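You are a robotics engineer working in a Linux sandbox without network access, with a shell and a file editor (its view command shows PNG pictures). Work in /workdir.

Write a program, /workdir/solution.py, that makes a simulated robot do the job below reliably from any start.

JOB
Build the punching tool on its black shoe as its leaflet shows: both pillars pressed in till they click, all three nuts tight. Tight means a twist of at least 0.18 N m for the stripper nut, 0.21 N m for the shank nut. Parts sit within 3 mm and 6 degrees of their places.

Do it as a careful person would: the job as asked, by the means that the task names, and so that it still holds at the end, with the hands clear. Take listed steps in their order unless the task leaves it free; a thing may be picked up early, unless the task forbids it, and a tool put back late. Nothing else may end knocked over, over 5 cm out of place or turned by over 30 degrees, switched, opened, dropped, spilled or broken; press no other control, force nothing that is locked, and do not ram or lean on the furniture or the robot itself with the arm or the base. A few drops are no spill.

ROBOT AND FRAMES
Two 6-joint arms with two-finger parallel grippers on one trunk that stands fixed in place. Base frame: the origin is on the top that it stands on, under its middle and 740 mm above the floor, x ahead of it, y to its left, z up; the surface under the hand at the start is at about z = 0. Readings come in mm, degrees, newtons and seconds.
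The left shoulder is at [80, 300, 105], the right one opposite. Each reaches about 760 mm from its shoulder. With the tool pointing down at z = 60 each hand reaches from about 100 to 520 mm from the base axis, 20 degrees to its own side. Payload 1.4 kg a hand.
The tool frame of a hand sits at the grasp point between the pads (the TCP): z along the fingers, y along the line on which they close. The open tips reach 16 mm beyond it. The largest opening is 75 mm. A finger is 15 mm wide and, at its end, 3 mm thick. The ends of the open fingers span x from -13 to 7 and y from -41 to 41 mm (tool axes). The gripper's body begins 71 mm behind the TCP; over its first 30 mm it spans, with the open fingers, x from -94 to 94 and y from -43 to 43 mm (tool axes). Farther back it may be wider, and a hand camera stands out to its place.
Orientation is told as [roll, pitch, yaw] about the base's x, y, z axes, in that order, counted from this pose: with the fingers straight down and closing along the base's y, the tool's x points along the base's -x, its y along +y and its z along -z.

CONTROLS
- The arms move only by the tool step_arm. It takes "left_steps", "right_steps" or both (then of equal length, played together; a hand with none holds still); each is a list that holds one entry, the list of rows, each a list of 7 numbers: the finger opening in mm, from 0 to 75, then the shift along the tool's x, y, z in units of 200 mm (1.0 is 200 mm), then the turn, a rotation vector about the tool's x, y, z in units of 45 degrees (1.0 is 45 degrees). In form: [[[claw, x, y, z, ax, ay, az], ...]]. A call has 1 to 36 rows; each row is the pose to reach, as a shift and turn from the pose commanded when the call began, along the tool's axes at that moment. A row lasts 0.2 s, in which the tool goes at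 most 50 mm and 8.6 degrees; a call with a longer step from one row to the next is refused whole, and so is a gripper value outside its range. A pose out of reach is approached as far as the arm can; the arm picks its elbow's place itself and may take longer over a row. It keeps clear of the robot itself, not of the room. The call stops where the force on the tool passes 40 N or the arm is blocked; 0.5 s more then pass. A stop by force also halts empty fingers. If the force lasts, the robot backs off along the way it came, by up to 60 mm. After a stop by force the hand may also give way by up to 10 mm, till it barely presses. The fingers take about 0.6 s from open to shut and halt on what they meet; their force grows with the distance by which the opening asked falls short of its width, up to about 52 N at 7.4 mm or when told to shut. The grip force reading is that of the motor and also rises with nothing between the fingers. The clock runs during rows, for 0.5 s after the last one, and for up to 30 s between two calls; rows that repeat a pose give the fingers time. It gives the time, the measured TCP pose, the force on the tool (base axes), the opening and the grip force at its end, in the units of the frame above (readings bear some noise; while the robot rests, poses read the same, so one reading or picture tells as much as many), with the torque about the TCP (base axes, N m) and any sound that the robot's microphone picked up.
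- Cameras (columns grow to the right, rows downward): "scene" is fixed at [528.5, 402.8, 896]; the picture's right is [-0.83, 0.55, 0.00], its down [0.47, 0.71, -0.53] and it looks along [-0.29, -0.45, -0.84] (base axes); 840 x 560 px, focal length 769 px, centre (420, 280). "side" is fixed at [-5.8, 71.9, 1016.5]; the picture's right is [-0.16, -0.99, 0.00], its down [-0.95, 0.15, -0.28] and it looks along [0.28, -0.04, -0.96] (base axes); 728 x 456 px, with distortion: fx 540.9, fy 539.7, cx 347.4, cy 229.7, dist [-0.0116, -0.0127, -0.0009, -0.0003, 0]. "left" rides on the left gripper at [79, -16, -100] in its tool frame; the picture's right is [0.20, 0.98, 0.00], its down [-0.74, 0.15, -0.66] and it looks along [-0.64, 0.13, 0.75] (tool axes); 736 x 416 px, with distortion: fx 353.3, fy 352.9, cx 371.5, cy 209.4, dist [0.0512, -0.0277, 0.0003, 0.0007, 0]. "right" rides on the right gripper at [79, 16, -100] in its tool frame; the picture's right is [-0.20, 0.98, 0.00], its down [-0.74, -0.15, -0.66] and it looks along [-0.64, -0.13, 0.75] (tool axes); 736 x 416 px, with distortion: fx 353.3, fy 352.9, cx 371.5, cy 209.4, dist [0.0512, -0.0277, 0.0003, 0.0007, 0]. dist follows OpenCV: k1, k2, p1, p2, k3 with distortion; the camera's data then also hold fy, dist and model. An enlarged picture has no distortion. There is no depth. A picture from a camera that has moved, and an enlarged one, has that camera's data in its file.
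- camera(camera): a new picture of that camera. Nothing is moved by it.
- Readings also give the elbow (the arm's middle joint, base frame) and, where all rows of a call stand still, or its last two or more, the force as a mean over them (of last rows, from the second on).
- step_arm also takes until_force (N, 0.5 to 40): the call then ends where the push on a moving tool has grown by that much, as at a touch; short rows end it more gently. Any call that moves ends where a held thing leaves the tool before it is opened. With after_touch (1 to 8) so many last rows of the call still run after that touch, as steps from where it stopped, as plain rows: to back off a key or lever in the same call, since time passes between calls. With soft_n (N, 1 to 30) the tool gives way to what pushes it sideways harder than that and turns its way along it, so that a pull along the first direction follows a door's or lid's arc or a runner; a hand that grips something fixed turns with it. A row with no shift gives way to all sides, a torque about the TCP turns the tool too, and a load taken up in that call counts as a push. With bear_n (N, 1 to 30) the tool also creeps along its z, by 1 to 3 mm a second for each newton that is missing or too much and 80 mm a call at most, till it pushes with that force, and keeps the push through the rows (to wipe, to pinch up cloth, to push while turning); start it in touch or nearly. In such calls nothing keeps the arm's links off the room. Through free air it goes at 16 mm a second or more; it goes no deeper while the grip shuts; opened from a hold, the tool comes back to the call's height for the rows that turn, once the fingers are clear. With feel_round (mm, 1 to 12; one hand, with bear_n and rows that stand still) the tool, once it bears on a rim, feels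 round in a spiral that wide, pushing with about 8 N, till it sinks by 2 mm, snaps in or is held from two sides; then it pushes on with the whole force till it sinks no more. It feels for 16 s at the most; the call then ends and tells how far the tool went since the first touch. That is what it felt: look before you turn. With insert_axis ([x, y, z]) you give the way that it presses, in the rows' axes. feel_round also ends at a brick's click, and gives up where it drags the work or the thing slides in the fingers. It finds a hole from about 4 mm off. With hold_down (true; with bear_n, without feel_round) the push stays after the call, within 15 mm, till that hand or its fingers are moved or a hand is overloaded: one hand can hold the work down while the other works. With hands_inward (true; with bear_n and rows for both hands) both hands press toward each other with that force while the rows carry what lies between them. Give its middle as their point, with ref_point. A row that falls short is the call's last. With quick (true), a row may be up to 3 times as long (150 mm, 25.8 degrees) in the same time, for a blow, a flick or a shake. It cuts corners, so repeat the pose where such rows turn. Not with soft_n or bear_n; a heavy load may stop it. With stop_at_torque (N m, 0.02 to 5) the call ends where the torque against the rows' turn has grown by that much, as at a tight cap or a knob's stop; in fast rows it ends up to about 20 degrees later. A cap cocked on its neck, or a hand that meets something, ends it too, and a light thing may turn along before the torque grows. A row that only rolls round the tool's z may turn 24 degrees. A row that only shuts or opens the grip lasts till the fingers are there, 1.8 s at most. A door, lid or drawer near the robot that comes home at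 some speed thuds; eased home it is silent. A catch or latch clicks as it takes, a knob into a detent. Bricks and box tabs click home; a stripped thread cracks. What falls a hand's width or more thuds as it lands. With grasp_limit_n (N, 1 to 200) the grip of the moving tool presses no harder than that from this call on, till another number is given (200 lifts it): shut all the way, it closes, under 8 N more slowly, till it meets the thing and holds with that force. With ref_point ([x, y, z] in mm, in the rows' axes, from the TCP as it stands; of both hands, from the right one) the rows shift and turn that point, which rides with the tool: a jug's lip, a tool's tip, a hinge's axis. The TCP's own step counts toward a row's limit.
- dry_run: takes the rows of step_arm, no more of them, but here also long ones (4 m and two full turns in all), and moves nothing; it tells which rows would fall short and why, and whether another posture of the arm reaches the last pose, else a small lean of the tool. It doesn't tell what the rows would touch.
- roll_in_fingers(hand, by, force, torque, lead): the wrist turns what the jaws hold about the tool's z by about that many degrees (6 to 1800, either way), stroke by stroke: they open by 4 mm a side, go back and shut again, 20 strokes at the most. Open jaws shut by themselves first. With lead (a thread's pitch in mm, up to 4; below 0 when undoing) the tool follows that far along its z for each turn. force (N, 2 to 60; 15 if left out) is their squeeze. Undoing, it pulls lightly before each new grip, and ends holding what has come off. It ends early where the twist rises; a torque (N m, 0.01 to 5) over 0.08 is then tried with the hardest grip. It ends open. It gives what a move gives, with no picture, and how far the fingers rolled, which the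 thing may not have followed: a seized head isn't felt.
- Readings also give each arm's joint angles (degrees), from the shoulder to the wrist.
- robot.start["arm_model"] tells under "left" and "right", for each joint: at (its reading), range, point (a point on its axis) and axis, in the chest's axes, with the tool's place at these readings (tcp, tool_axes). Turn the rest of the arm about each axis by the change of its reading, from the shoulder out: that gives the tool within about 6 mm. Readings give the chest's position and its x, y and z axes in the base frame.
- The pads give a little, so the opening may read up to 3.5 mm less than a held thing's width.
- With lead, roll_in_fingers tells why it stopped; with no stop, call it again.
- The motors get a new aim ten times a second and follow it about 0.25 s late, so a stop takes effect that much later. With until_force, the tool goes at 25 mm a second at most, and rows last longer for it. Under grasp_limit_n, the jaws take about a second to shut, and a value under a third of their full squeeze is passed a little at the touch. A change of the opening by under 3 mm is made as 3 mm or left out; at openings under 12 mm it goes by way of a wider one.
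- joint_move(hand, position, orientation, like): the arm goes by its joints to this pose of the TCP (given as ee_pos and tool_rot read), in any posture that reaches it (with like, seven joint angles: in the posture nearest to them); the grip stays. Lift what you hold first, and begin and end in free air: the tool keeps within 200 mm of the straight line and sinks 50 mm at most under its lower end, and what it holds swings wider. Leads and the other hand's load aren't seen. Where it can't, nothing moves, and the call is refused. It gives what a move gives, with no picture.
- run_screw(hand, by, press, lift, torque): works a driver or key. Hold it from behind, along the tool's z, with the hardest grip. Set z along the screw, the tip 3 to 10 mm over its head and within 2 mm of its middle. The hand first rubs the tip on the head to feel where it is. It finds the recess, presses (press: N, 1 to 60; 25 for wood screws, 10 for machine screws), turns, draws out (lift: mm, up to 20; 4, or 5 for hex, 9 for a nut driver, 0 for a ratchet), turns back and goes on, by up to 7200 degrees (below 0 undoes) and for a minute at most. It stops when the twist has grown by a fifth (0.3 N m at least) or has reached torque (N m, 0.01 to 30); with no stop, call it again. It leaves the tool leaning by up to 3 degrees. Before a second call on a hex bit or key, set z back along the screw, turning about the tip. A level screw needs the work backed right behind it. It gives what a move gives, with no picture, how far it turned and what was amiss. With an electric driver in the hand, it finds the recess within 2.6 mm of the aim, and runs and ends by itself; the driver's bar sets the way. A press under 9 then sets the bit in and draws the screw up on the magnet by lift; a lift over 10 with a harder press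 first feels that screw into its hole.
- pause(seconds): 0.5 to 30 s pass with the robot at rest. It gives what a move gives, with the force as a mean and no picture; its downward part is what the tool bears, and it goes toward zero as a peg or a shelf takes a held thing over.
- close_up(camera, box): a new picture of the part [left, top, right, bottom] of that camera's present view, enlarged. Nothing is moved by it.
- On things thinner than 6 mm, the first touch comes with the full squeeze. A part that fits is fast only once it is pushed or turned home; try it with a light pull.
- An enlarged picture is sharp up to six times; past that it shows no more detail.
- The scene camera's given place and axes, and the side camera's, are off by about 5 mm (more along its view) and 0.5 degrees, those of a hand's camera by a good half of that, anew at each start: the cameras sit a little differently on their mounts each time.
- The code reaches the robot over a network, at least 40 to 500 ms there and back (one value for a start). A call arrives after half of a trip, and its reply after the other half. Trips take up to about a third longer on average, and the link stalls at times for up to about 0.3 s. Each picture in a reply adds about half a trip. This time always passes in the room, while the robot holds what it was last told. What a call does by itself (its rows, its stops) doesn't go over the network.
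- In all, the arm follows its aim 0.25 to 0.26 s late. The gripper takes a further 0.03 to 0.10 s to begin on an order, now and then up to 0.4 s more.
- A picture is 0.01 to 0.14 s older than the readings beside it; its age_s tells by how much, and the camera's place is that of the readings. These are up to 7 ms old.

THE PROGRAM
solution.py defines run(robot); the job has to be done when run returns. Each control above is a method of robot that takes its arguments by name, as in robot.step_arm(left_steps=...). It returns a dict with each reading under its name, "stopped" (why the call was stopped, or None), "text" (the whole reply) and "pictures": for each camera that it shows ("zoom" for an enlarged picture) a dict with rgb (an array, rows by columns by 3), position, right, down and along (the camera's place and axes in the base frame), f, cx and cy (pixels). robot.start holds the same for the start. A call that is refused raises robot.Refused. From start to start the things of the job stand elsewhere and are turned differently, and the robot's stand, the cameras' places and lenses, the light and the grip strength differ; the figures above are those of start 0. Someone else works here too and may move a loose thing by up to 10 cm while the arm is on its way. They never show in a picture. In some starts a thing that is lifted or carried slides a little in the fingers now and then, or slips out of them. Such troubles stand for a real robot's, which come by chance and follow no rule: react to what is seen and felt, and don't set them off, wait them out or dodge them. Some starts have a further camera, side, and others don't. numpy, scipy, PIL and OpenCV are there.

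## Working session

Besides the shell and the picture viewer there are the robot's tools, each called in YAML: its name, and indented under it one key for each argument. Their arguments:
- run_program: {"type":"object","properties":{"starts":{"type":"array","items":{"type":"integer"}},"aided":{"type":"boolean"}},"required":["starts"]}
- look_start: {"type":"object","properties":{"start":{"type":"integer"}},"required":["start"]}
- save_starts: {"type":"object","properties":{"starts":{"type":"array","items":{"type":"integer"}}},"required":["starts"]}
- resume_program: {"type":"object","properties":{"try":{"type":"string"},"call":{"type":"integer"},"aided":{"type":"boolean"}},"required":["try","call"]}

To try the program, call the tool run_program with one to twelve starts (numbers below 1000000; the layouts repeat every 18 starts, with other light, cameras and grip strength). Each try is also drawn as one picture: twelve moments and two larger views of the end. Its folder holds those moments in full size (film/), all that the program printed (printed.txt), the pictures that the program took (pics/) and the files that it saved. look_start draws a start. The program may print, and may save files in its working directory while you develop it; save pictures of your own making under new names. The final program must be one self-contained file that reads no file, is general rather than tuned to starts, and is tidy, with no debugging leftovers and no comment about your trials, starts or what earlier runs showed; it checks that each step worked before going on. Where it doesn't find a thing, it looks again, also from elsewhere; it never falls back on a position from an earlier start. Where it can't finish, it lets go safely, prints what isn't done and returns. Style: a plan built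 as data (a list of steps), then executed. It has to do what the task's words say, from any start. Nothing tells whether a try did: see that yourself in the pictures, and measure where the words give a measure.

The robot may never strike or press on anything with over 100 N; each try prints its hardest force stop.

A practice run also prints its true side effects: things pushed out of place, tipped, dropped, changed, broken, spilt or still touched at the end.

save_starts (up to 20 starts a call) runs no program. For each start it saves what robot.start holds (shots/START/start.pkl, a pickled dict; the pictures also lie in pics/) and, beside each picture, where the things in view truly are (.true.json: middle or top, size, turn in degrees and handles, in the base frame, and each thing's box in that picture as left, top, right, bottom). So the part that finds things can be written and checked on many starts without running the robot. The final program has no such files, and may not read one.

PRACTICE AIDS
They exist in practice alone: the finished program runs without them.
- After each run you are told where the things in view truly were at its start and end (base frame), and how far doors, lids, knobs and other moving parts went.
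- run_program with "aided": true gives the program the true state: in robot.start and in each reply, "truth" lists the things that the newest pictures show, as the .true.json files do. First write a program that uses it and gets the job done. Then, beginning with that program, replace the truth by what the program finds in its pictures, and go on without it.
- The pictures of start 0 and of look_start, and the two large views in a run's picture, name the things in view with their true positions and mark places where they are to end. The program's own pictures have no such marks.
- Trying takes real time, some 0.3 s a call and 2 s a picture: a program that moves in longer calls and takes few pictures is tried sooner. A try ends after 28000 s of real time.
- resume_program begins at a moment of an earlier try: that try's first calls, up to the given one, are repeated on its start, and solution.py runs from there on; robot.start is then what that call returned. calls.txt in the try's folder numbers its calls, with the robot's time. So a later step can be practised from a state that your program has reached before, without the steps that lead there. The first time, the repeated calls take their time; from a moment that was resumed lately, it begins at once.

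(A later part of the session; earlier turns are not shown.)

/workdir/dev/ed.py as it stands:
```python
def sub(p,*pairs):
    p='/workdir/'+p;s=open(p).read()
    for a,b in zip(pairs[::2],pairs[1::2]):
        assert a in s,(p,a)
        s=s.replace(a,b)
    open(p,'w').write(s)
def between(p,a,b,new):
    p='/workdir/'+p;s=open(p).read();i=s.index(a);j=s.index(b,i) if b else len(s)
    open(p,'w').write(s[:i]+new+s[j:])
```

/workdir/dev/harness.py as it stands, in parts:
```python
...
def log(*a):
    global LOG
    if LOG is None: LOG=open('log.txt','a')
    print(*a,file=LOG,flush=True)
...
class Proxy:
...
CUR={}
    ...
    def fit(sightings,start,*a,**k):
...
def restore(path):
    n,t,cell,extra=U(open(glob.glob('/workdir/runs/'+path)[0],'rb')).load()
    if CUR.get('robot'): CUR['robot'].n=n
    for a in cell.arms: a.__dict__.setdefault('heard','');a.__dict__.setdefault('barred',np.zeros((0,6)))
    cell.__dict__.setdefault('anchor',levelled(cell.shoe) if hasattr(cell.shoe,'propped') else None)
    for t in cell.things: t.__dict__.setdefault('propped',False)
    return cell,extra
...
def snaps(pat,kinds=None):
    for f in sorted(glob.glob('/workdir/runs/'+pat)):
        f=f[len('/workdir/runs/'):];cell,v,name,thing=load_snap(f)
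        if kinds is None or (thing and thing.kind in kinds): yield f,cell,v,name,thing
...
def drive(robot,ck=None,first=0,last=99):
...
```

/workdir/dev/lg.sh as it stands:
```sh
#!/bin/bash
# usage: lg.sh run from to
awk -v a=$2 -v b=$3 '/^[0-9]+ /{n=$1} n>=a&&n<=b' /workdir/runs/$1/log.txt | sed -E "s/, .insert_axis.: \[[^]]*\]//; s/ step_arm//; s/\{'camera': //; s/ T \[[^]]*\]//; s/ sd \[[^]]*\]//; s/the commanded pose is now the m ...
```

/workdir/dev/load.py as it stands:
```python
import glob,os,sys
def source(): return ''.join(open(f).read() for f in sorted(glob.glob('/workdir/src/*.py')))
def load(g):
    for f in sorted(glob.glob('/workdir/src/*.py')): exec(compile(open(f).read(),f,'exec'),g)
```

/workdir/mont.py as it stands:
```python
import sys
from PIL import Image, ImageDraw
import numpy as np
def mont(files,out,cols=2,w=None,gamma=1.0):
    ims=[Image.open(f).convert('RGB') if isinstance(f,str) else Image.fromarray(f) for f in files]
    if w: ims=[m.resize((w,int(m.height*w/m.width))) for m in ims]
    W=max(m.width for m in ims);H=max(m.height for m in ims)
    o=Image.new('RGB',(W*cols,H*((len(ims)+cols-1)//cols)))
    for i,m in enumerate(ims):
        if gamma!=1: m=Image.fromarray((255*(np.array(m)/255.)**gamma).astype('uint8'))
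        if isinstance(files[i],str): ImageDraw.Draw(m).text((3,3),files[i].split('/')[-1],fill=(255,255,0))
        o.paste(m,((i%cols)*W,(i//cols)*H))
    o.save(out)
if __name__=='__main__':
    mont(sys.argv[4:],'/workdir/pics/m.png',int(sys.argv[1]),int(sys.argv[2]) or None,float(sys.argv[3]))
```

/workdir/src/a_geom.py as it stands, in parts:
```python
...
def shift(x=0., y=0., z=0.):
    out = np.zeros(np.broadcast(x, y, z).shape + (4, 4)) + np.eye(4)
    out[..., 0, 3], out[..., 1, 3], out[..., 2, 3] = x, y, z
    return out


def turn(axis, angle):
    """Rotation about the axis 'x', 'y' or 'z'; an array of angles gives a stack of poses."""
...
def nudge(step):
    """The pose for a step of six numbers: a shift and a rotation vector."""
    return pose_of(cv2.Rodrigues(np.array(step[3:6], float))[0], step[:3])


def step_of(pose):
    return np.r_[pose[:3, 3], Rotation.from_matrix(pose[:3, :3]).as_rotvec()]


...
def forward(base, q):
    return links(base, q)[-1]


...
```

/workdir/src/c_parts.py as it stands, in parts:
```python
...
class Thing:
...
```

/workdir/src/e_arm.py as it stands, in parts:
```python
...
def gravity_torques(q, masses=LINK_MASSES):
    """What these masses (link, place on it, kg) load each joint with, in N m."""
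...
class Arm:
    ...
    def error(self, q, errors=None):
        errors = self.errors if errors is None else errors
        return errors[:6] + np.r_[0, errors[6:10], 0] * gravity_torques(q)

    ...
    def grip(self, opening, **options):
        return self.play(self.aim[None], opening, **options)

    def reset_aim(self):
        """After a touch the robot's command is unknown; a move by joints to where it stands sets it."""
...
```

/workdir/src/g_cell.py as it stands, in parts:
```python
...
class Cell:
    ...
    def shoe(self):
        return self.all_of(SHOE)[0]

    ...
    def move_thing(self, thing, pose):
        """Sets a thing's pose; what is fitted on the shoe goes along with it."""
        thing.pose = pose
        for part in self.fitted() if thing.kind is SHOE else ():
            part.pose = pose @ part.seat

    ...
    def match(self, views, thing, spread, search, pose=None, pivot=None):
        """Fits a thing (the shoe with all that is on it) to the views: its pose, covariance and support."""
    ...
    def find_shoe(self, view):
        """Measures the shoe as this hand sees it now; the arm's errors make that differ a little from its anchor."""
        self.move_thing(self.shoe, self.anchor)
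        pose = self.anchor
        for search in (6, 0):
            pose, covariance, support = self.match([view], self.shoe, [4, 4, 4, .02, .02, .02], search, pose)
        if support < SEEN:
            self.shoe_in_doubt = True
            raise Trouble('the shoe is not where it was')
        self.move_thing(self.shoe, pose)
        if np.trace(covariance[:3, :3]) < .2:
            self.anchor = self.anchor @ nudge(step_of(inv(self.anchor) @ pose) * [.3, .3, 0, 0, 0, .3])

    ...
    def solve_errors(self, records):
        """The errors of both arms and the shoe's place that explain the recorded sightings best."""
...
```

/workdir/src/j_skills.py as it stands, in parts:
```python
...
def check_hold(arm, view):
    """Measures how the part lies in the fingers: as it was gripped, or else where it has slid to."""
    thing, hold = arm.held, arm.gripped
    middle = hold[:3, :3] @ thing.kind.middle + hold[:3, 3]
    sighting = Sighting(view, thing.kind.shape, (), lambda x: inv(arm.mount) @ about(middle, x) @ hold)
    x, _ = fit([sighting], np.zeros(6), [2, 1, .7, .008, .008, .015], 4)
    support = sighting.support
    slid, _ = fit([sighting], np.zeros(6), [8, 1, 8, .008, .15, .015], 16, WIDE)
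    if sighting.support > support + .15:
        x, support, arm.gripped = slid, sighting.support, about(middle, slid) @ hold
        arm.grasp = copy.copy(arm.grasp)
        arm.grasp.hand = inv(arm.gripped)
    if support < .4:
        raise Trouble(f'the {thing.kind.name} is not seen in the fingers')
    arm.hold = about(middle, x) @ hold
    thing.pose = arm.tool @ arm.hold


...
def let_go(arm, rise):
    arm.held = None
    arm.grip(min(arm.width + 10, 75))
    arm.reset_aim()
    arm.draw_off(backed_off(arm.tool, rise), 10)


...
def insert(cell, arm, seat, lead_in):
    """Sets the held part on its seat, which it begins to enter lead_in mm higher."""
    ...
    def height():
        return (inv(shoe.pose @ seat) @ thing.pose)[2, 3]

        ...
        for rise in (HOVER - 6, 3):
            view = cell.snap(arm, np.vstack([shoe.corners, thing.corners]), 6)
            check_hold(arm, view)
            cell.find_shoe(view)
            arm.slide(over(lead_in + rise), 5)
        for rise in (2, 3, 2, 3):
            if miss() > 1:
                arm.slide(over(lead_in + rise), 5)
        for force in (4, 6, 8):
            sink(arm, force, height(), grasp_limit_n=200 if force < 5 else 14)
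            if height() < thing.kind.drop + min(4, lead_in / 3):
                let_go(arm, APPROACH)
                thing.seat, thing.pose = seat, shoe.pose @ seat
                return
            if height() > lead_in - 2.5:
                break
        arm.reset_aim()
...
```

View /workdir/pics/m.png

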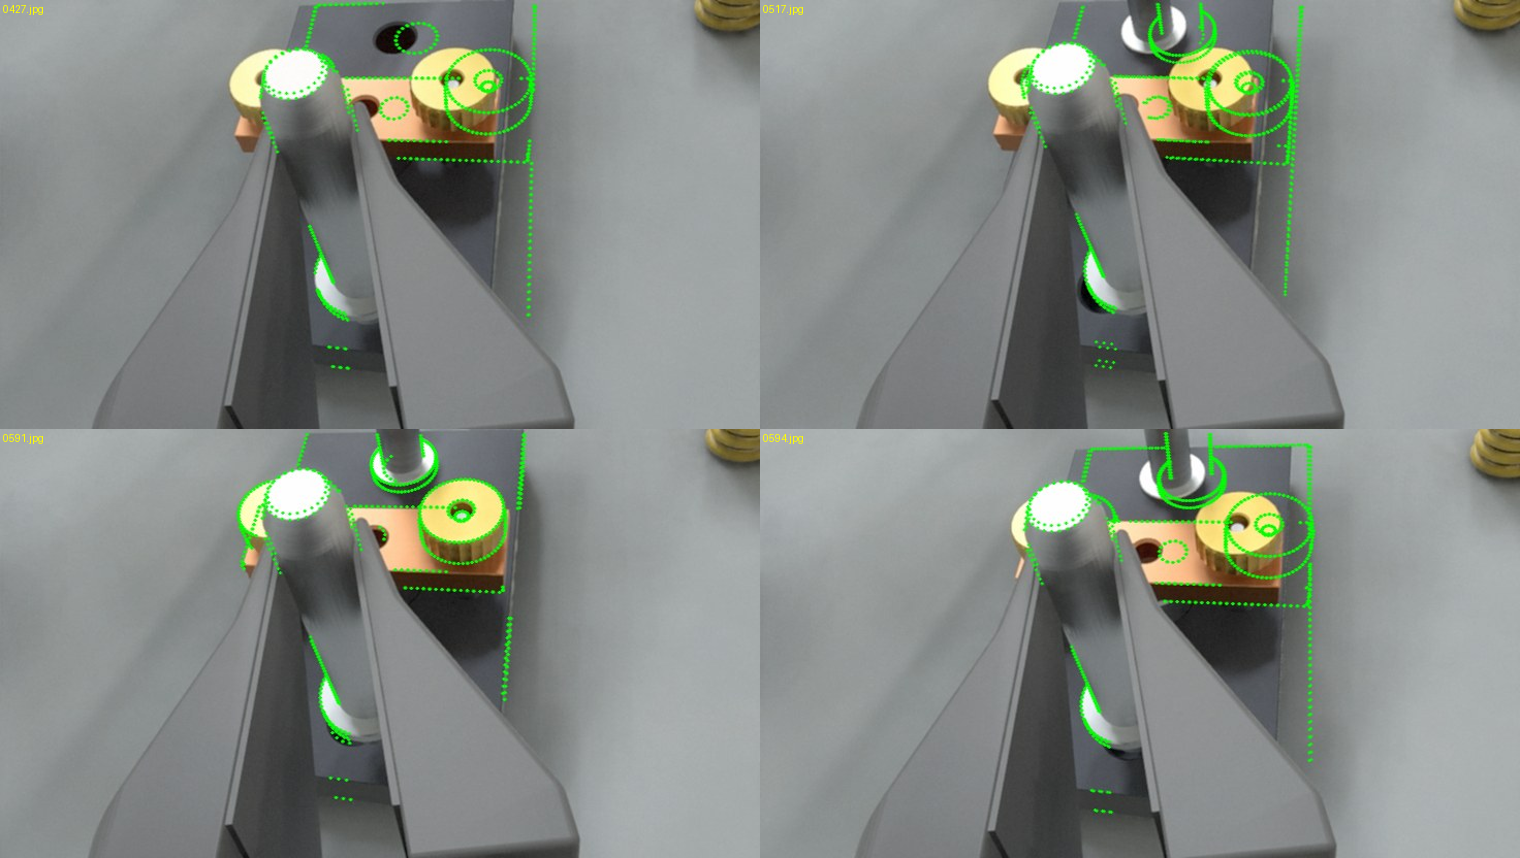

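```bash
cd /workdir; sed -n '/^def fit/,$p' src/d_view.py; sed -n '/^class Sighting/,/^def fit/p' src/d_view.py; cat > /tmp/t.py <<'E'
import sys;sys.path.insert(0,'/workdir/dev')
from harness import *
for f,cell,v,name,thing in snaps('034_start38/snaps/*_insert.pkl'):
    cell.move_thing(cell.shoe,cell.anchor);o=[]
    arm=[a for a in cell.arms if a.name==name][0]
    for search in (6,10,14):
        pose=cell.anchor
        for s in (search,0):
            pose,C,sup=cell.match([v],cell.shoe,[4,4,4,.02,.02,.02],s,pose)
        d=step_of(inv(cell.anchor)@pose);o.append('%s %.2f'%(np.r_[d[:3],d[3:]/DEG].round(1),sup))
    print(f[-15:],arm.held.kind.name[:6],np.degrees(arm.joints).round(),*o)
E
OMP_NUM_THREADS=1 python /tmp/t.py
```

```text
def fit(sightings, start, spread, search=0., reaches=NARROW):
    """Moves the unknowns till the shapes lie on the pictures' edges.

    spread is how uncertain the start is (deviations or a covariance), search how far in mm the
    shapes may lie from it in the pictures. Gives the unknowns and their covariance.
    """
    start = np.array(start, float)
    prior = inv(np.diag(np.square(spread)) if np.ndim(spread) == 1 else spread)
    x, known = start, prior
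    for reach in ([None] if search else []) + list(reaches):
        slides = {}
        for view in {s.view for s in sightings} if reach is None else ():
            outlines = [s.outline(x) for s in sightings if s.view is view]
            depths = np.concatenate([o[1][:, 2] for o in outlines])
            if len(depths):
                slides[view] = view.best_slide(outlines, search * view.f / np.median(depths))
        rows = [s.equations(x, reach, slides.get(s.view)) for s in sightings]
        share = np.concatenate([np.full(len(r[1]), 25 / (25 + len(r[1]))) for r in rows])
        gradient, miss, clear, noise = (np.concatenate(column) for column in zip(*rows))
        step = np.zeros(len(x))
        for narrowing in (1., .6, .4, .3):
            scale = np.maximum(noise, (reach or 8.) * narrowing)
            left = miss - gradient @ step
            weight = share * clear / (1 + (left / scale) ** 2) ** 2 / np.maximum(noise, .4 * scale) ** 2
            known = prior + gradient.T @ (weight[:, None] * gradient)
            step = np.linalg.solve(known, prior @ (start - x) + gradient.T @ (weight * miss))
        x = x + step
    for sighting in sightings:
        sighting.equations(x, .6)
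    return x, inv(known)



class FixedCamera:
    def __init__(self, robot, name):
        self.name, self.lens = name, Lens(robot.start['pictures'][name])
        self.eye = self.lens.given

    def locate(self, view):
        view.pose = self.eye
class Sighting:
    """A shape in a view; place(x) gives its pose from the camera for the unknowns x."""

    def __init__(self, view, shape, screens, place):
        self.view, self.shape, self.place, self.screens = view, shape, place, screens
        self.support, self.count = 0., 0

    def outline(self, x):
        return self.view.outline(self.shape, self.place(x), self.screens)

    def equations(self, x, reach, slide=None):
        """Rows of the linearised fit in mm: their gradients, misses and clearness."""
        view, pose = self.view, self.place(x)
        points, ahead, normals = self.outline(x)
        self.count, self.support = len(points), 0.
        if len(points) < 4:
            return np.zeros((0, len(x))), np.zeros(0), np.zeros(0), np.zeros(0)
        size = ahead[:, 2] / view.f
        if slide is None:
            miss, clear = view.find_edges(view.project(ahead), normals, max(2., reach / np.median(size)))
        else:
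            miss, clear = normals @ slide, np.ones(len(points))
        push = np.c_[normals, -np.sum(normals * ahead[:, :2], 1) / ahead[:, 2]] @ pose[:3, :3]
        back = inv(pose)
        change = np.array([back @ self.place(x + step) - np.eye(4) for step in np.eye(len(x)) * 1e-5]) * 1e5
        twist = np.c_[change[:, :3, 3], change[:, 2, 1], change[:, 0, 2], change[:, 1, 0]]
        self.support = float(np.mean(clear * (abs(miss) < np.maximum(1.2, .5 / size))))
        return np.c_[push, np.cross(points, push)] @ twist.T, miss * size, clear, np.hypot(.2, .5 * size)


NARROW = (3., 2., 1.2, .8, .6)
WIDE = (6., 4.5, *NARROW)


def fit(sightings, start, spread, search=0., reaches=NARROW):
0152_insert.pkl die [-47.   3. 116.  62.   1. -64.] [ 0.8 -0.2  0.6 -0.4  0.1  0.1] 0.93 [ 0.8 -0.2  0.6 -0.4  0.1  0.1] 0.93 [ 0.8 -0.2  0.6 -0.4  0.1  0.1] 0.93
0155_insert.pkl die [-47.   2. 118.  60.   1. -64.] [ 0.8  0.6  0.1 -0.3  0.  -0.1] 0.92 [ 0.8  0.6  0.1 -0.3  0.  -0.1] 0.92 [ 0.8  0.6  0.1 -0.3  0.  -0.1] 0.92
0230_insert.pkl stripp [-76.  -4. 121.  65. -14.  87.] [ 0.4 -0.4  0.5 -0.1 -0.2  0. ] 0.95 [ 0.4 -0.4  0.5 -0.1 -0.2  0. ] 0.95 [ 0.4 -0.4  0.5 -0.1 -0.2  0. ] 0.95
0233_insert.pkl stripp [-76.  -4. 122.  63. -14.  87.] [-0.4  0.2  0.1 -0.1 -0.2 -0.1] 0.93 [-0.4  0.2  0.1 -0.1 -0.2 -0.1] 0.93 [-0.4  0.2  0.1 -0.1 -0.2 -0.1] 0.93
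0257_insert.pkl stripp [ 55.  26.  85.  66. -17.  98.] [ 0.4 -0.9  0.4  0.2 -1.1 -0.3] 0.81 [ 0.4 -0.9  0.4  0.2 -1.1 -0.3] 0.81 [ 0.4 -0.9  0.4  0.2 -1.1 -0.3] 0.81
0260_insert.pkl stripp [ 55.  26.  87.  64. -18.  98.] [ 0.1 -1.1  0.5  0.3 -1.2 -0.3] 0.80 [ 0.1 -1.1  0.5  0.3 -1.2 -0.3] 0.80 [ 0.1 -1.1  0.5  0.3 -1.2 -0.3] 0.80
0339_insert.pkl stripp [ 50.  38.  67.  74. -17.  93.] [-0.2 -0.4  0.2 -0.4 -1.  -0.2] 0.74 [-0.2 -0.4  0.2 -0.4 -1.  -0.2] 0.74 [-0.2 -0.4  0.2 -0.4 -1.  -0.2] 0.74
0342_insert.pkl stripp [ 50.  38.  69.  72. -17.  93.] [-0.6 -1.1  0.2 -0.5 -1.  -0.3] 0.76 [-0.6 -1.1  0.2 -0.5 -1.  -0.3] 0.75 [-0.6 -1.1  0.2 -0.5 -1.  -0.3] 0.75
0427_insert.pkl pillar [ 31.  29. 113.  40. -75.  89.] [ 6.   1.1  3.8  0.3 -0.9  1.7] 0.40 [ 4.8 10.3  5.2 -1.2 -0.5  0.4] 0.71 [ 4.8 10.3  5.2 -1.2 -0.5  0.4] 0.71
0464_insert.pkl pillar [  5.  11. 145.  74.  67. -38.] [ 2.  -0.6  1.4 -0.4 -0.5 -0.1] 0.81 [ 2.  -0.6  1.4 -0.4 -0.5 -0.1] 0.81 [ 2.  -0.6  1.4 -0.4 -0.5 -0.1] 0.81
0467_insert.pkl pillar [  6.  12. 145.  73.  66. -38.] [ 1.7 -0.5  1.4 -0.4 -0.6 -0.1] 0.80 [ 1.7 -0.5  1.4 -0.4 -0.6 -0.1] 0.80 [ 1.7 -0.5  1.4 -0.4 -0.6 -0.1] 0.80
0475_insert.pkl pillar [  6.  11. 144.  75.  66. -37.] [ 0.9 -0.5  1.4 -0.5 -0.5 -0.1] 0.81 [ 0.9 -0.5  1.4 -0.5 -0.5 -0.1] 0.81 [ 0.9 -0.5  1.4 -0.5 -0.5 -0.1] 0.81
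0478_insert.pkl pillar [  6.  12. 146.  73.  66. -37.] [ 0.6  0.   1.4 -0.4 -0.6  0. ] 0.81 [ 0.6  0.   1.4 -0.4 -0.6  0. ] 0.81 [ 0.6  0.   1.4 -0.4 -0.6  0. ] 0.81
0517_insert.pkl pillar [ 31.  29. 112.  40. -75.  89.] [4.2 0.1 3.6 1.8 0.1 2.2] 0.36 [ 4.3  8.9  5.1 -1.3 -1.   0. ] 0.67 [ 4.3  8.9  5.1 -1.3 -1.   0. ] 0.67
0554_insert.pkl pillar [ 32.  30. 110.  44. -76.  86.] [ 2.5  6.  -0.9  0.6 -0.7  1.1] 0.36 [ 5.3  7.1  5.6 -1.4 -1.  -0.3] 0.66 [ 5.3  7.1  5.6 -1.4 -1.  -0.3] 0.66
0591_insert.pkl pillar [ 31.  29. 113.  40. -76.  89.] [ 4.8  6.2  5.4 -1.3 -0.9 -0.2] 0.64 [ 4.8  6.2  5.4 -1.3 -0.9 -0.2] 0.64 [ 4.8  6.2  5.4 -1.3 -0.9 -0.2] 0.64
0594_insert.pkl pillar [ 32.  27. 118.  31. -77.  95.] [ 5.6 -0.7  4.2  0.1 -0.9  1.8] 0.38 [ 4.4  7.3  5.6 -1.3 -0.5  0.4] 0.70 [ 4.4  7.3  5.6 -1.3 -0.5  0.4] 0.70
0631_insert.pkl pillar [ 31.  29. 112.  41. -76.  88.] [ 5.5 -1.4  4.1  0.8 -0.8  1.4] 0.35 [ 5.   7.4  5.4 -1.3 -1.  -0.3] 0.65 [ 5.   7.4  5.4 -1.3 -1.  -0.3] 0.65
0668_insert.pkl pillar [ 32.  29. 113.  39. -76.  90.] [-1.2  4.2  0.9 -1.4  2.4 -0.8] 0.36 [ 5.3  7.9  5.8 -1.4 -0.9  0. ] 0.65 [ 5.3  7.9  5.8 -1.4 -0.9  0. ] 0.65
```

```bash
cd /workdir; cat > /tmp/t.py <<'E'
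import sys;sys.path.insert(0,'/workdir/dev')
from harness import *
run=sys.argv[1]
last=sorted(glob.glob('/workdir/runs/'+run+'/ck/*_s0[3-9].pkl'))[0]
c0,_=restore(last[len('/workdir/runs/'):])
recs=[];tags=[]
for pat in ('calibrate','insert','check_seat','go_in','press_home'):
  prev=None
  for f,cell,v,name,thing in snaps(run+'/snaps/*_%s.pkl'%pat):
    arm=[a for a in cell.arms if a.name==name][0]
    if prev is not None and abs(prev-arm.motors).max()<.1: continue
    prev=arm.motors
    if pat=='calibrate':
        a0=[a for a in c0.arms if a.name==name][0];arm.errors=a0.errors;old=v.pose;v.pose=arm.eye;cell.anchor=c0.anchor
    cell.move_thing(cell.shoe,cell.anchor);pose=cell.anchor
    for s in (14,0): pose,C,sup=cell.match([v],cell.shoe,[18,18,18,.06,.06,.06],s,pose)
    if sup<.55: continue
    a0=[a for a in c0.arms if a.name==name][0]
    recs.append((a0,arm.motors+arm.slack,inv(v.pose)@pose,inv(v.pose)@shift(*Thing(SHOE,pose).middle),C));tags.append((f[-18:-4],name[0],arm.held.kind.name[:5] if arm.held else ''))
def res():
    out=[]
    for arm,motors,seen,frame,C in recs:
        cam=forward(arm.base,motors+arm.error(motors))@arm.mount
        m=step_of(inv(frame)@inv(cam)@c0.anchor@inv(seen)@frame);out.append(np.r_[m[:3],m[3:]/DEG])
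    return out
def show(): 
    for a in c0.arms: print(np.r_[a.errors[:10]/DEG,a.errors[10:13],a.errors[13:]/DEG].round(2))
r0=res();show();c0.solve_errors(recs);r1=res();show()
for t,r,a,b in zip(tags,recs,r0,r1): print(*t,np.degrees(r[1]).round(),a.round(1),b.round(1))
pickle.dump([(r[0].name,r[0].mount,*r[1:],t) for r,t in zip(recs,tags)]+[(c0.anchor,[a.errors for a in c0.arms])],open('/tmp/recs_%s.pkl'%run,'wb'))
E
cp /tmp/t.py dev/t28.py; OMP_NUM_THREADS=1 python /tmp/t.py 034_start38
```

```text
[ 0.45  0.52 -0.15  3.41  0.55 -2.04  0.01  0.05  0.48  0.26 20.45  0.8  -0.64  0.57 -0.87]
[  0.21   0.72  -0.95  -6.69   0.84  -2.71   0.02   0.08   0.58   0.49 -20.09  -0.79   0.42  -0.39  -1.45]
[ 0.31  0.89 -0.51  3.87  0.52 -2.01  0.01  0.03  0.48  0.32 20.88  2.73 -3.42  0.08 -1.03]
[  0.33   1.44  -3.47  -4.71   0.99  -2.45  -0.06  -0.     0.58   0.29 -21.02  -2.96  -2.31  -1.56  -0.64]
0013_calibrate l  [-21. -11. 113.  79.  11. -18.] [-0.2  0.7  0.2 -0.   0.1 -0. ] [ 0.4  0.6  0.2  0.3 -0.1 -0.1]
0016_calibrate l  [-67.  -9. 114.  67. -31.   5.] [-0.9  0.8 -0.7  0.3 -0.1  0.2] [-0.8  0.5 -0.4  0.4 -0.1  0.1]
0019_calibrate l  [-78. -34. 121.  67.   4.   3.] [ 0.3  1.3  0.2  0.1 -0.   0.1] [0.2 0.5 0.3 0.2 0.1 0.1]
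0022_calibrate l  [-45.  14.  86.  77.  -1.  50.] [-0.   0.5  0.2  0.1 -0.1 -0. ] [ 0.3  0.1  0.6  0.3 -0.2 -0. ]
0025_calibrate l  [-48. -42. 133.  54.  -0.  86.] [-0.8  0.2  0.2  0.1 -0.2 -0. ] [-0.4 -0.3  0.4  0.3 -0.3 -0. ]
0028_calibrate l  [-78.  10.  99.  71. -21. 108.] [ 0.6  0.2  0.  -0.1 -0.1  0. ] [ 0.5  0.   0.2 -0.  -0.   0. ]
0031_calibrate l  [-70. -35. 122.  62. -13. -85.] [-1.3  0.1  0.3 -0.   0.1 -0. ] [-1.2 -0.7  0.5  0.1  0.2 -0. ]
0036_calibrate r  [ 42.  -5. 111.  55. -38.  15.] [-0.4  0.5  0.5 -0.1  0.1 -0.1] [-1.8  1.5  1.1  0.7 -0.4 -0.2]
0039_calibrate r  [68. 21. 65. 73. -8. 49.] [-0.9  1.3  1.3 -0.3 -0.4  0.3] [ 1.1  3.9  2.1  0.2 -1.   0.2]
0042_calibrate r  [ 45.   5. 110.  32. -31.  82.] [-0.   1.2 -0.8 -0.2 -0.  -0.2] [-2.1  0.5 -0.7  0.5 -0.4 -0.3]
0045_calibrate r  [ 39. -20. 144.   8. -42.  99.] [ 0.9  0.9  0.4  0.3 -0.  -0.3] [-2.5  0.3  0.8  1.2 -0.6 -0.4]
0048_calibrate r  [ 75.  20.  69.  80.  15. -50.] [-1.4  0.7 -0.3 -0.3 -0.2  0.3] [ 0.1  2.5  0.3  0.  -0.7  0.3]
0051_calibrate r  [ 80. -13. 121.  27.  12. -97.] [-0.7 -0.3 -1.5  0.1 -0.2 -0. ] [ 1.  -1.4 -2.2  0.5 -0.9 -0. ]
0054_calibrate r  [ 69. -29. 149.   4. -11. -95.] [-0.  -0.5 -0.2  0.4  0.3 -0.1] [ 0.2 -2.2 -0.7  1.1 -0.5 -0.1]
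ps/0152_insert l die [-47.   2. 116.  58.   1. -61.] [-0.  -0.3 -0.6 -0.1  0.4 -0. ] [-0.1 -0.2 -0.2  0.1  0.3 -0. ]
ps/0230_insert l strip [-77.  -5. 120.  61. -15.  89.] [-0.2 -0.4 -0.5 -0.2  0.1 -0. ] [-0.3 -0.3 -0.3 -0.2  0.2 -0. ]
ps/0257_insert r strip [ 55.  25.  86.  73. -18. 101.] [-0.9 -0.  -0.4 -1.  -0.6  0.4] [-1.8 -0.3  0.5 -0.4 -0.9  0.3]
ps/0339_insert r strip [ 50.  37.  68.  81. -18.  96.] [-0.8  0.3 -0.2 -1.1  0.1  0.4] [-1.2  1.3  0.8 -0.5 -0.1  0.4]
ps/0427_insert r pilla [ 31.  28. 113.  47. -76.  92.] [11.1 -1.4 -5.2 -0.8  1.  -0.1] [ 5.8 -1.8 -0.9  0.2  0.6 -0.3]
ps/0464_insert l pilla [  4.  11. 145.  71.  66. -36.] [ 1.  -0.7 -1.4 -0.6  0.2 -0. ] [ 0.3 -0.5 -1.1 -0.1 -0.1 -0. ]
ps/0517_insert r pilla [ 31.  28. 112.  47. -76.  92.] [10.5 -1.3 -5.  -1.3  1.  -0. ] [ 5.3 -1.7 -0.9 -0.3  0.6 -0.2]
ps/0594_insert r pilla [ 32.  26. 118.  38. -78.  97.] [13.2 -1.5 -5.6 -0.8  1.1 -0.3] [ 7.7 -2.3 -1.2  0.2  0.6 -0.5]
ps/0631_insert r pilla [ 31.  28. 113.  48. -77.  91.] [10.  -0.8 -5.4 -1.3  1.   0.2] [ 4.8 -1.2 -1.3 -0.3  0.6  0. ]
163_check_seat l  [-47.   1. 112.  63.   1. -61.] [ 0.3 -0.1 -0.3 -0.3  0.3 -0. ] [ 0.3 -0.2  0.  -0.1  0.2 -0. ]
241_check_seat l  [-78.  -5. 118.  64. -15.  87.] [ 0.1  0.7 -0.1 -0.1 -0.8  0.1] [-0.1  0.7  0.  -0.  -0.7  0. ]
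268_check_seat r  [ 53.  23.  83.  77. -19. 100.] [-1.5 -0.1 -0.4 -1.1 -0.2  0.4] [-2.1  0.3  0.5 -0.5 -0.5  0.3]
350_check_seat r  [ 48.  36.  64.  85. -18.  95.] [-1.4  0.3 -0.1 -1.  -0.1  0.5] [-1.4  1.8  1.  -0.4 -0.3  0.4]
487_check_seat l  [ 14.  15. 140.  81.  58. -24.] [ 0.5 -0.7  0.  -0.8  0.2 -0.1] [-0.1 -0.6 -0.1 -0.3 -0.1 -0.1]
aps/0274_go_in l  [ -53.   -8.  121.   64.    0. -112.] [ 0.5 -0.1  0.1 -0.3 -0.  -0. ] [ 0.5 -0.1  0.4 -0.2 -0.1 -0. ]
aps/0355_go_in l  [ -41.   -5.  117.   65.   -0. -116.] [ 0.4  0.4 -0.3 -0.2  0.2  0.1] [ 0.5  0.3  0.  -0.   0.   0.1]
491_press_home l  [-45.  -7. 108.  75.  -0. -30.] [-0.8  0.6 -0.  -0.1  0.2  0.2] [-0.5  0.3  0.3  0.1  0.1  0.2]
```

```bash
cd /workdir; (for r in 034_start37 034_start39 027_start18; do OMP_NUM_THREADS=1 python dev/t28.py $r > /tmp/$r.txt; done) & (for r in 034_start42 027_start32; do OMP_NUM_THREADS=1 python dev/t28.py $r > /tmp/$r.txt; done); wait; for r in 034_start37 034_start39 027_start18 034_start42 027_start32; do head -2 /tmp/$r.txt; wc -l < /tmp/$r.txt;  awk 'NR>4' /tmp/$r.txt | python -c "
import sys,re
for l in sys.stdin:
    v=[[float(x) for x in s.split()] for s in re.findall(r'\[([^\]]*)\]',l)]
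    if max(map(abs,v[1][:3]))>2.8: print(l[3:].rstrip()[:100])
"; done; sed -n '/^def links/,/^def joints_for/p' src/a_geom.py
```

```text
[ 0.53  0.35 -0.01  2.23  1.2  -0.5   0.    0.05  0.33  0.26  7.29  0.4   1.02  0.76 -0.74]
[-0.13  0.38 -0.63 -0.35  0.94 -3.49  0.01  0.07  0.68  0.41 -7.24 -0.35  2.09 -0.19 -0.19]
46
0710_insert r punch [49. 25. 70. 78.  3. 36.] [ 0.8  2.5 -3.   0.5 -0.4 -0.4] [ 0.7  1.2 -2.8  0.7 -
[ 0.16  0.45 -0.63  0.51  0.95  1.12  0.02  0.05  0.42  0.18 10.5   2.38  0.36  0.51 -0.74]
[  0.3    0.23  -0.72  -3.86   0.65   3.23   0.01   0.03   0.3    0.37 -10.51  -2.38   0.11  -0.69  -0.78]
32
[-0.25  0.2  -0.31  1.21 -0.82 -2.09  0.02  0.06  0.34  0.25  4.12  0.49  2.92  0.86 -0.78]
[ 0.5  -0.   -0.08 -1.33  1.15 -2.41 -0.    0.05  0.33  0.25 -4.04 -0.47  0.3  -0.24 -0.55]
45
0361_insert r punch [ 44.  26.  72.  81.  -6. -43.] [-1.2  2.5 -3.7  0.5 -0.  -0.1] [-0.6  1.8 -3.3 
[ 0.59  0.1   0.2  -0.33  0.16  2.68 -0.    0.07  0.33  0.13  5.51  0.91  1.13  0.63 -0.11]
[-0.24 -0.39 -0.55 -2.61 -2.4   1.04  0.03  0.04  0.26  0.29 -5.59 -0.91  1.07 -0.31  0.04]
28
3_calibrate l  [-55.  31.  62.  56.   9.  42.] [-1.3 -3.4  1.9  0.1 -0.3 -0.1] [-0.6 -3.3  1.9  0.1 
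[ 0.11  0.28 -0.57  0.52  0.53  3.49  0.01  0.04  0.35  0.35  0.49  0.97  2.46  0.61 -0.29]
[-0.09  0.41 -0.44  0.32  0.22  0.68  0.    0.04  0.35  0.47 -0.49 -0.97  1.35 -0.59 -0.46]
46
0341_insert l pilla [-79.  51.  71.  65. -72.  80.] [-0.6 -1.6 -3.1  0.1 -0.3  0.2] [-0.5 -1.  -1.  
def links(base, q):
    """Poses of the turret, upper arm, forearm, wrist, wrist's crossing and tool of the arm on this base."""
    q = np.moveaxis(np.asarray(q, float), -1, 0)
    turret = base @ turn('z', q[0])
    upper = turret @ shift(x=SHOULDER_OUT) @ turn('y', q[1])
    fore = upper @ shift(z=UPPER_ARM) @ turn('y', q[2])
    wrist = fore @ shift(x=FOREARM[0], z=FOREARM[1]) @ turn('y', q[3])
    crossing = wrist @ shift(z=WRIST) @ turn('x', q[4])
    return turret, upper, fore, wrist, crossing, crossing @ turn('z', q[5]) @ shift(*HAND)


def forward(base, q):
    return links(base, q)[-1]


def joints_for(base, tool):
```

```bash
cd /workdir; cat > dev/t29.py <<'E'
import sys;sys.path.insert(0,'/workdir/dev')
from harness import *
def fk(side,q,p):
    tq=gravity_torques(q)
    q=q+p['off']+np.r_[0,p['sag'],0]*tq+np.r_[0,p['play'],0]*np.tanh(tq[:]/.04)+p['gain']*(q-np.array([0,.3,1.9,1.1,0,0]))
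    L=p['len']
    t=shift(*SHOULDERS[side])@nudge(np.r_[p['base'],0])@turn('z',q[0])
    u=t@shift(x=SHOULDER_OUT+L[0])@turn('x',p['twist'][0])@turn('y',q[1])
    f=u@shift(z=UPPER_ARM+L[1])@turn('z',p['twist'][1])@turn('y',q[2])
    w=f@shift(x=FOREARM[0],y=L[2],z=FOREARM[1]+L[3])@turn('z',p['twist'][2])@turn('y',q[3])
    c=w@shift(z=WRIST+L[4])@turn('z',p['twist'][3])@turn('x',q[4])@turn('y',p['twist'][4])
    return c@turn('z',q[5])@shift(*HAND)@nudge(p['tool'])
BASE=dict(off=np.array([.5,.7,.7,2,2,2])*DEG,sag=np.array([.04,.05,.2,.2])*DEG,base=np.r_[7,7,2,.6*DEG,.6*DEG])
EXT=dict(play=np.ones(4)*.5*DEG,gain=np.ones(6)*.01,len=np.ones(5)*3,twist=np.ones(5)*1.5*DEG,tool=np.r_[4,4,4,.02,.02,.02])
def solve(run,ext,wide=1):
    R=pickle.load(open('/tmp/recs_%s.pkl'%run,'rb'));anchor,errs=R.pop()
    spec={k:v*wide for k,v in BASE.items()}|{k:EXT[k] for k in ext};n=sum(map(len,spec.values()))
    def un(x):
        p={k:0*v for k,v in EXT.items()};i=0
        for k,v in spec.items(): p[k]=x[i:i+len(v)]*v;i+=len(v)
        p['sag']=p['sag']+np.array([0,.05,.3,.2])*DEG
        return p
    def res(x,raw=False):
        P={'left':un(x[:n]),'right':un(x[n:2*n])};shoe=anchor@nudge([x[-3],x[-2],0,0,0,x[-1]/100]);o=[x[:2*n],x[-3:]/15];rr=[]
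        for side,mount,q,seen,frame,C,tag in R:
            m=step_of(inv(frame)@inv(fk(side,q,P[side])@mount)@shoe@inv(seen)@frame);rr.append(m)
            o.append(np.linalg.solve(np.linalg.cholesky(C+np.diag([.3,.3,.3,8e-6,8e-6,8e-6])),m))
        return (np.array(rr),P) if raw else np.concatenate(o)
    s=least_squares(res,np.zeros(2*n+3),max_nfev=5);rr,P=res(s.x,True)
    return 2*s.cost,norm(rr[:,:3],axis=1).max(),P
for run in sys.argv[1:]:
    for ext,wide in (([],1),([],4),(['play'],1),(['gain'],1),(['len'],1),(['twist'],1),(['tool'],1)):
        c,m,P=solve(run,ext,wide);k=ext[0] if ext else 'off';sc=1 if k=='len' else np.r_[1,1,1,[1/DEG]*3] if k=='tool' else 100 if k=='gain' else 1/DEG
        print(run,ext,wide,round(c),round(m,1),(P['left'][k]*sc).round(1),(P['right'][k]*sc).round(1),flush=True)
E
OMP_NUM_THREADS=1 python dev/t29.py 034_start38 > /tmp/a.txt & OMP_NUM_THREADS=1 python dev/t29.py 034_start39 > /tmp/b.txt; wait; cat /tmp/a.txt /tmp/b.txt
```

```text
034_start38 [] 1 933 5.6 [ 0.5  0.9 -0.5  3.9  0.5 -2. ] [ 0.5  1.5 -4.7 -4.3  0.8 -2.3]
034_start38 [] 4 814 5.2 [ 0.5  1.  -0.5  4.   0.5 -2. ] [ 0.5  2.3 -5.8 -4.2  1.  -2.3]
034_start38 ['play'] 1 798 4.9 [ 0.3 -0.2  0.1  0.1] [ 0.5 -1.7 -0.4 -0.3]
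034_start38 ['gain'] 1 633 5.0 [-0.1  0.  -0.   0.2 -0.1  0. ] [ 1.3  2.5  2.4  0.4 -0.3 -0. ]
034_start38 ['len'] 1 676 5.0 [-0.4  0.2 -0.8  1.3  0.5] [0.7 7.3 0.5 7.2 0. ]
034_start38 ['twist'] 1 471 3.7 [ 0.1  0.1 -0.  -0.1  0.2] [-2.  -2.2  1.1 -0.6 -0.4]
034_start38 ['tool'] 1 499 3.9 [-0.3 -0.6 -0.2 -0.1  0.2 -0.5] [ 1.2 -0.5 -9.4 -0.3 -0.4 -0.6]
034_start39 [] 1 190 2.3 [ 0.2  0.3 -0.7  0.6  0.9  1. ] [ 0.4  0.7 -0.4 -4.2  0.5  3.1]
034_start39 [] 4 158 2.2 [ 0.1  0.4 -1.6  0.8  0.8  1. ] [ 0.4  0.9 -0.4 -4.2  0.5  3.2]
034_start39 ['play'] 1 179 2.2 [ 0.1 -0.2  0.1 -0. ] [ 0.2 -0.1  0.   0.1]
034_start39 ['gain'] 1 181 2.1 [ 0.1 -0.1 -0.5 -0.4 -0.4 -0.1] [ 0.2  0.7 -0.  -0.5  0.1 -0.1]
034_start39 ['len'] 1 173 1.8 [ 1.9  0.2 -1.4 -1.4 -0.3] [-0.9 -0.4 -1.4  1.6 -0.2]
034_start39 ['twist'] 1 177 1.9 [ 0.   0.1 -0.2  0.   0.2] [ 0.  -0.5  0.2 -0.3 -0. ]
034_start39 ['tool'] 1 157 2.0 [ 0.   0.3 -0.7  0.1  0.3  0.2] [-0.4  0.1 -0.2 -0.2  0.   0.8]
```

```bash
cd /workdir; cat > /tmp/e.py <<'E'
from ed import *
sub('src/g_cell.py','''        pose = self.anchor
        for search in (6, 0):
            pose, covariance, support = self.match([view], self.shoe, [4, 4, 4, .02, .02, .02], search, pose)
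''','''        spread = [5, 5, 5, .02, .02, .02]
        rough = max((self.match([view], self.shoe, spread, search) for search in (6, 15)), key=lambda fit: fit[2])
        pose, covariance, support = self.match([view], self.shoe, spread, 0, rough[0])
''')
sub('src/j_skills.py','[2, 1, .7, .008, .008, .015], 4','[4, 2, 4, .008, .015, .015], 4')
between('src/j_skills.py','        for force in (4, 6, 8):','        arm.reset_aim()\n        arm.grip(0, grasp','''        for force, options in ((4, {}), (6, {'feel_round': 3}), (8, {'grasp_limit_n': 14})):
            sink(arm, force, height(), **options)
            if height() < thing.kind.drop + min(4, lead_in / 3):
                let_go(arm, APPROACH)
                thing.seat, thing.pose = seat, shoe.pose @ seat
                return
            if options and height() > lead_in - 2.5:
                break
''')
E
cd dev; PYTHONPATH=. python /tmp/e.py; cd ..; ls runs/034_start42/ck runs/034_start39/ck; cat dev/stub.py
cat > solution.py <<'E'
import sys;sys.path.insert(0,'/workdir/dev')
import harness as H
from harness import *
def run(robot):
    l0=H.G['lined_up'];s0=H.G['sink']
    def lined_up(arm,tool,target): return l0(arm,tool,shift(x=1.5,y=2)@target)
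    def sink(arm,*a,**k):
        r=s0(arm,*a,**k)
        if arm.held: log('   SUNK',(inv(CUR['cell'].shoe.pose)@arm.held.pose)[:3,3])
        return r
    r0=H.G['restore']
    def restore(p):
        c,e=r0(p);CUR['cell']=c;return c,e
    H.G.update(lined_up=lined_up,sink=sink,restore=restore)
    drive(robot,ck='034_start42/ck/*_s04.pkl',last=5)
E
```

```text
runs/034_start39/ck:
0056_s01.pkl
0144_s02.pkl
0173_s03.pkl
0198_s04.pkl
0225_s05.pkl
0281_s06.pkl
0308_s07.pkl
0364_s08.pkl
0415_s09.pkl
0431_s10.pkl
0448_trouble.pkl
0538_trouble.pkl
0618_trouble.pkl
0622_trouble.pkl
0624_trouble.pkl

runs/034_start42/ck:
0056_s01.pkl
0141_s02.pkl
0170_s03.pkl
0195_s04.pkl
0245_trouble.pkl
0309_trouble.pkl
0365_s05.pkl
0421_s06.pkl
0446_s07.pkl
0499_s08.pkl
0577_trouble.pkl
0581_trouble.pkl
0583_trouble.pkl
0585_trouble.pkl
0587_trouble.pkl
import sys;sys.path.insert(0,'/workdir/dev')
from harness import *
def run(robot): drive(robot)
```

resume_program:
  try: "034_start42"
  call: 195

```text
start 42: the program ran to its end; ended at 284 s after 25 calls; force stops 0; side effects: none; picture: runs/035_start42/film.png
truly, at the start (base frame, mm): die shoe middle [273.0, -194.0, 28.0], turned -89.0 degrees; die spring middle [307.0, 8.0, 22.0], turned -6.0 degrees; die spring middle [118.0, -154.0, 22.0], turned -71.0 degrees; round die middle [204.0, -64.0, 11.0], turned -74.0 degrees; stripper bar middle [402.0, -411.0, 5.0], turned -124.0 degrees; punch plate middle [179.0, -359.0, 13.0], turned -85.0 degrees; round punch middle [350.0, 45.0, 37.0], turned -90.0 degrees; guide pillar middle [404.0, -130.0, 11.0], turned -18.0 degrees; stripper nut middle [309.0, -392.0, 7.0], turned 7.0 degrees; guide pillar middle [396.0, 93.0, 11.0], turned 87.0 degrees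; stripper nut middle [251.0, -58.0, 7.0], turned 171.0 degrees; shank nut middle [249.0, -425.0, 15.0], turned 25.0 degrees; hexagon stone middle [336.0, 278.0, 9.0], turned -76.0 degrees; round stone middle [334.0, 222.0, 10.0], turned -90.0 degrees; small round stone middle [282.0, 250.0, 9.0], turned -90.0 degrees; square stone middle [230.0, 280.0, 9.0], turned -70.0 degrees
truly, at the end (base frame, mm): die shoe middle [273.0, -194.0, 28.0], turned -89.0 degrees; die spring middle [307.0, 8.0, 22.0], turned -6.0 degrees; die spring middle [118.0, -154.0, 22.0], turned -71.0 degrees; round die middle [272.0, -194.0, 21.0], turned -57.0 degrees; stripper bar middle [273.0, -194.0, 39.0], turned -89.0 degrees; punch plate middle [179.0, -359.0, 13.0], turned -85.0 degrees; round punch middle [350.0, 45.0, 37.0], turned -90.0 degrees; guide pillar middle [404.0, -130.0, 11.0], turned -18.0 degrees; stripper nut middle [303.0, -193.0, 57.0], turned 81.0 degrees; guide pillar middle [396.0, 93.0, 11.0], turned 87.0 degrees; stripper nut middle [251.0, -58.0, 7.0], turned 171.0 degrees; shank nut middle [249.0, -425.0, 15.0], turned 25.0 degrees; square stone middle [230.0, 280.0, 9.0], turned -70.0 degrees; small round stone middle [282.0, 250.0, 9.0], turned -90.0 degrees; hexagon stone middle [228.0, 220.0, 9.0], turned -50.0 degrees; punching tool leaflet middle [559.0, -150.0, 133.0], turned -90.0 degrees
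DONE t 283.7 real 25
```

```bash
cd /workdir; dev/lg.sh 035_start42 205 230 330
```

```text
205 close_up 'right', 'box': [258, 116, 479, 240]}
   fit [ 0.17 -1.29 -0.27] [0.02 0.16 0.02] sup [(0.96, 78)]
   fit [ 3.4  -0.15 -4.3 ] [  0.03 -18.06   0.05] sup [(0.81, 72)]
207 right t 273.1 rows 12  [306.0, -193.5, 89.2] [3.2, 16.0, 138.9] F [-1.0, -1.3, -1.0] w 24.4 56.8  
209 close_up 'right', 'box': [161, 0, 720, 316]}
   fit [-0.2  -1.36  0.18] [0.02 0.15 0.01] sup [(0.85, 78)]
   fit [ 0.02 -1.3  -0.07] [0.01 0.81 0.01] sup [(0.86, 77)]
   fit [ 1.46  0.09 -0.75] [0.33 1.15 0.16] sup [(0.81, 250), (0.78, 159), (0.72, 12)]
   fit [ 1.46  0.09 -0.75] [0.33 1.15 0.16] sup [(0.81, 250), (0.78, 159), (0.72, 12)]
   fit [-0.1   0.04 -0.12] [0.07 0.46 0.25] sup [(0.86, 251), (0.78, 159), (0.74, 11)]
211 right t 275.4 rows 2  [310.5, -196.1, 82.7] [4.3, 15.1, 139.3] F [-3.6, -0.3, -1.0] w 24.4 55.8  
212 close_up 'right', 'box': [154, 0, 729, 325]}
   fit [-0.04 -1.29 -0.02] [0.02 0.21 0.02] sup [(0.82, 77)]
   fit [ 0.26 -1.23 -0.39] [0.01 1.38 0.01] sup [(0.83, 77)]
   fit [ 1.65 -0.44  0.03] [ 0.31  0.3  -0.3 ] sup [(0.8, 253), (0.75, 141), (0.74, 22)]
   fit [ 1.63 -0.44  0.01] [ 0.34  0.33 -0.26] sup [(0.83, 253), (0.75, 141), (0.74, 22)]
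   fit [0.03 0.   0.01] [-0.02  0.02 -0.05] sup [(0.81, 253), (0.75, 140), (0.74, 22)]
214 right t 277.4 rows 2  [309.3, -196.0, 76.9] [3.4, 15.7, 139.1] F [3.8, 0.9, 0.9] w 24.4 56.2  
215 right t 279.7 rows 8 {'bear_n': 4} [307.4, -197.1, 68.2] [3.3, 15.7, 139.0] F [-2.3, 2.4, 6.0] w 24.4 55.9  
   SUNK [  0.75 -29.48  48.72]
216 right t 280.7 rows 1  [309.3, -195.1, 68.6] [2.7, 15.9, 138.9] F [0.1, 0.5, 1.9] w 34.3 0.0  
217 joint_move right t 281.6 rows 0  [309.1, -195.3, 68.1] [2.8, 15.8, 138.9] F [0.1, 0.1, 0.5] w 34.3 0.1  
219 right t 283.7 rows 6  [303.9, -190.6, 116.7] [3.0, 15.8, 139.1] F [0.1, -0.9, -1.2] w 34.3 0.1  
220 close_up 'right', 'box': [183, 0, 680, 281]}
   doubts []
SEAT stripper nut True True
ck 220 5 t 283.7 real 25
>> DONE t 283.7 real 25
```

```bash
cd /workdir; sed -i 's/shift(x=1.5,y=2)/shift(x=-2,y=-2)/' solution.py
```

```text
(no output)
```

resume_program:
  try: "034_start42"
  call: 195

```text
start 42: the program ran to its end; ended at 327 s after 38 calls; force stops 0; side effects: none; picture: runs/036_start42/film.png
truly, at the start (base frame, mm): die shoe middle [273.0, -194.0, 28.0], turned -89.0 degrees; die spring middle [307.0, 8.0, 22.0], turned -6.0 degrees; die spring middle [118.0, -154.0, 22.0], turned -71.0 degrees; round die middle [204.0, -64.0, 11.0], turned -74.0 degrees; stripper bar middle [402.0, -411.0, 5.0], turned -124.0 degrees; punch plate middle [179.0, -359.0, 13.0], turned -85.0 degrees; round punch middle [350.0, 45.0, 37.0], turned -90.0 degrees; guide pillar middle [404.0, -130.0, 11.0], turned -18.0 degrees; stripper nut middle [309.0, -392.0, 7.0], turned 7.0 degrees; guide pillar middle [396.0, 93.0, 11.0], turned 87.0 degrees; stripper nut middle [251.0, -58.0, 7.0], turned 171.0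 degrees; shank nut middle [249.0, -425.0, 15.0], turned 25.0 degrees; hexagon stone middle [336.0, 278.0, 9.0], turned -76.0 degrees; round stone middle [334.0, 222.0, 10.0], turned -90.0 degrees; small round stone middle [282.0, 250.0, 9.0], turned -90.0 degrees; square stone middle [230.0, 280.0, 9.0], turned -70.0 degrees
truly, at the end (base frame, mm): die shoe middle [273.0, -194.0, 28.0], turned -89.0 degrees; die spring middle [307.0, 8.0, 22.0], turned -6.0 degrees; die spring middle [118.0, -154.0, 22.0], turned -71.0 degrees; round die middle [272.0, -194.0, 21.0], turned -57.0 degrees; stripper bar middle [273.0, -195.0, 39.0], turned -89.0 degrees; punch plate middle [179.0, -359.0, 13.0], turned -85.0 degrees; round punch middle [350.0, 45.0, 37.0], turned -90.0 degrees; guide pillar middle [404.0, -130.0, 11.0], turned -18.0 degrees; stripper nut middle [303.0, -193.0, 57.0], turned 78.0 degrees; guide pillar middle [396.0, 93.0, 11.0], turned 87.0 degrees; stripper nut middle [251.0, -58.0, 7.0], turned 171.0 degrees; shank nut middle [249.0, -425.0, 15.0], turned 25.0 degrees; square stone middle [230.0, 280.0, 9.0], turned -70.0 degrees; small round stone middle [282.0, 250.0, 9.0], turned -90.0 degrees; hexagon stone middle [228.0, 220.0, 9.0], turned -50.0 degrees; hexagon stone middle [336.0, 278.0, 9.0], turned -76.0 degrees
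DONE t 326.7 real 106
```

```bash
cd /workdir; dev/lg.sh 036_start42 213 260 430 | grep -v '   fit'
```

```text
214 right t 277.0 rows 2  [306.3, -200.8, 77.1] [4.3, 15.2, 139.1] F [0.0, 0.6, 1.7] w 24.4 56.5  
215 right t 279.3 rows 8 {'bear_n': 4} [308.2, -201.4, 73.5] [4.2, 15.7, 139.0] F [-0.6, 1.3, 4.6] w 24.4 55.6  
   SUNK [ -3.67 -29.43  54.79]
216 right t 296.4 rows 6 {'bear_n': 6, 'feel_round': 3} [308.5, -200.7, 72.4] [3.4, 19.1, 139.8] F [-0.3, 2.8, 9.0] w 24.2 56.2  the right tool went since the first touch: [0.3, 0.4, -0.7]
   SUNK [ -4.29 -30.65  53.71]
217 joint_move right t 297.2 rows 0  [309.2, -201.0, 73.6] [3.3, 19.5, 139.9] F [0.7, 0.2, -1.1] w 24.2 55.9  
218 right t 298.1 rows 1 {'grasp_limit_n': 200} [309.1, -200.7, 73.5] [3.3, 19.5, 140.0] F [-0.4, 0.6, -1.3] w 24.2 56.6  
220 right t 299.4 rows 2  [309.0, -202.5, 88.4] [3.5, 19.5, 140.1] F [0.0, -0.1, -3.1] w 24.2 56.2  
221 close_up 'right', 'box': [137, 0, 727, 333]}
223 right t 301.5 rows 3  [305.5, -197.8, 79.8] [3.8, 15.8, 138.7] F [-1.5, -0.9, -1.2] w 24.2 55.6  
224 close_up 'right', 'box': [145, 0, 725, 328]}
226 right t 303.2 rows 1  [307.0, -199.7, 76.0] [4.3, 15.7, 139.2] F [-0.7, 0.5, 1.2] w 24.2 55.8  
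227 right t 305.5 rows 8 {'bear_n': 4} [308.5, -198.1, 71.3] [3.6, 15.7, 139.0] F [-0.2, 2.2, 4.2] w 24.2 56.1  
   SUNK [ -0.84 -30.37  52.85]
228 right t 322.6 rows 6 {'bear_n': 6, 'feel_round': 3} [307.4, -197.3, 67.1] [3.1, 17.3, 139.6] F [-1.8, 2.1, 8.1] w 24.2 56.1  the right tool went since the first touch: [-0.7, 0.5, -3.9]
   SUNK [ -0.32 -29.75  48.62]
229 right t 323.7 rows 1  [303.8, -198.8, 62.6] [4.0, 16.7, 140.0] F [0.7, 0.0, 4.6] w 34.1 0.4  
230 joint_move right t 324.6 rows 0  [304.3, -199.5, 63.0] [4.1, 17.0, 140.0] F [0.0, -0.2, 0.2] w 34.1 0.0  
232 right t 326.7 rows 6  [299.1, -194.5, 110.4] [4.2, 17.0, 140.3] F [3.7, 0.1, 0.5] w 34.1 0.1  
233 close_up 'right', 'box': [160, 0, 677, 292]}
   doubts []
SEAT stripper nut True True
ck 233 5 t 326.7 real 106
>> DONE t 326.7 real 106
```

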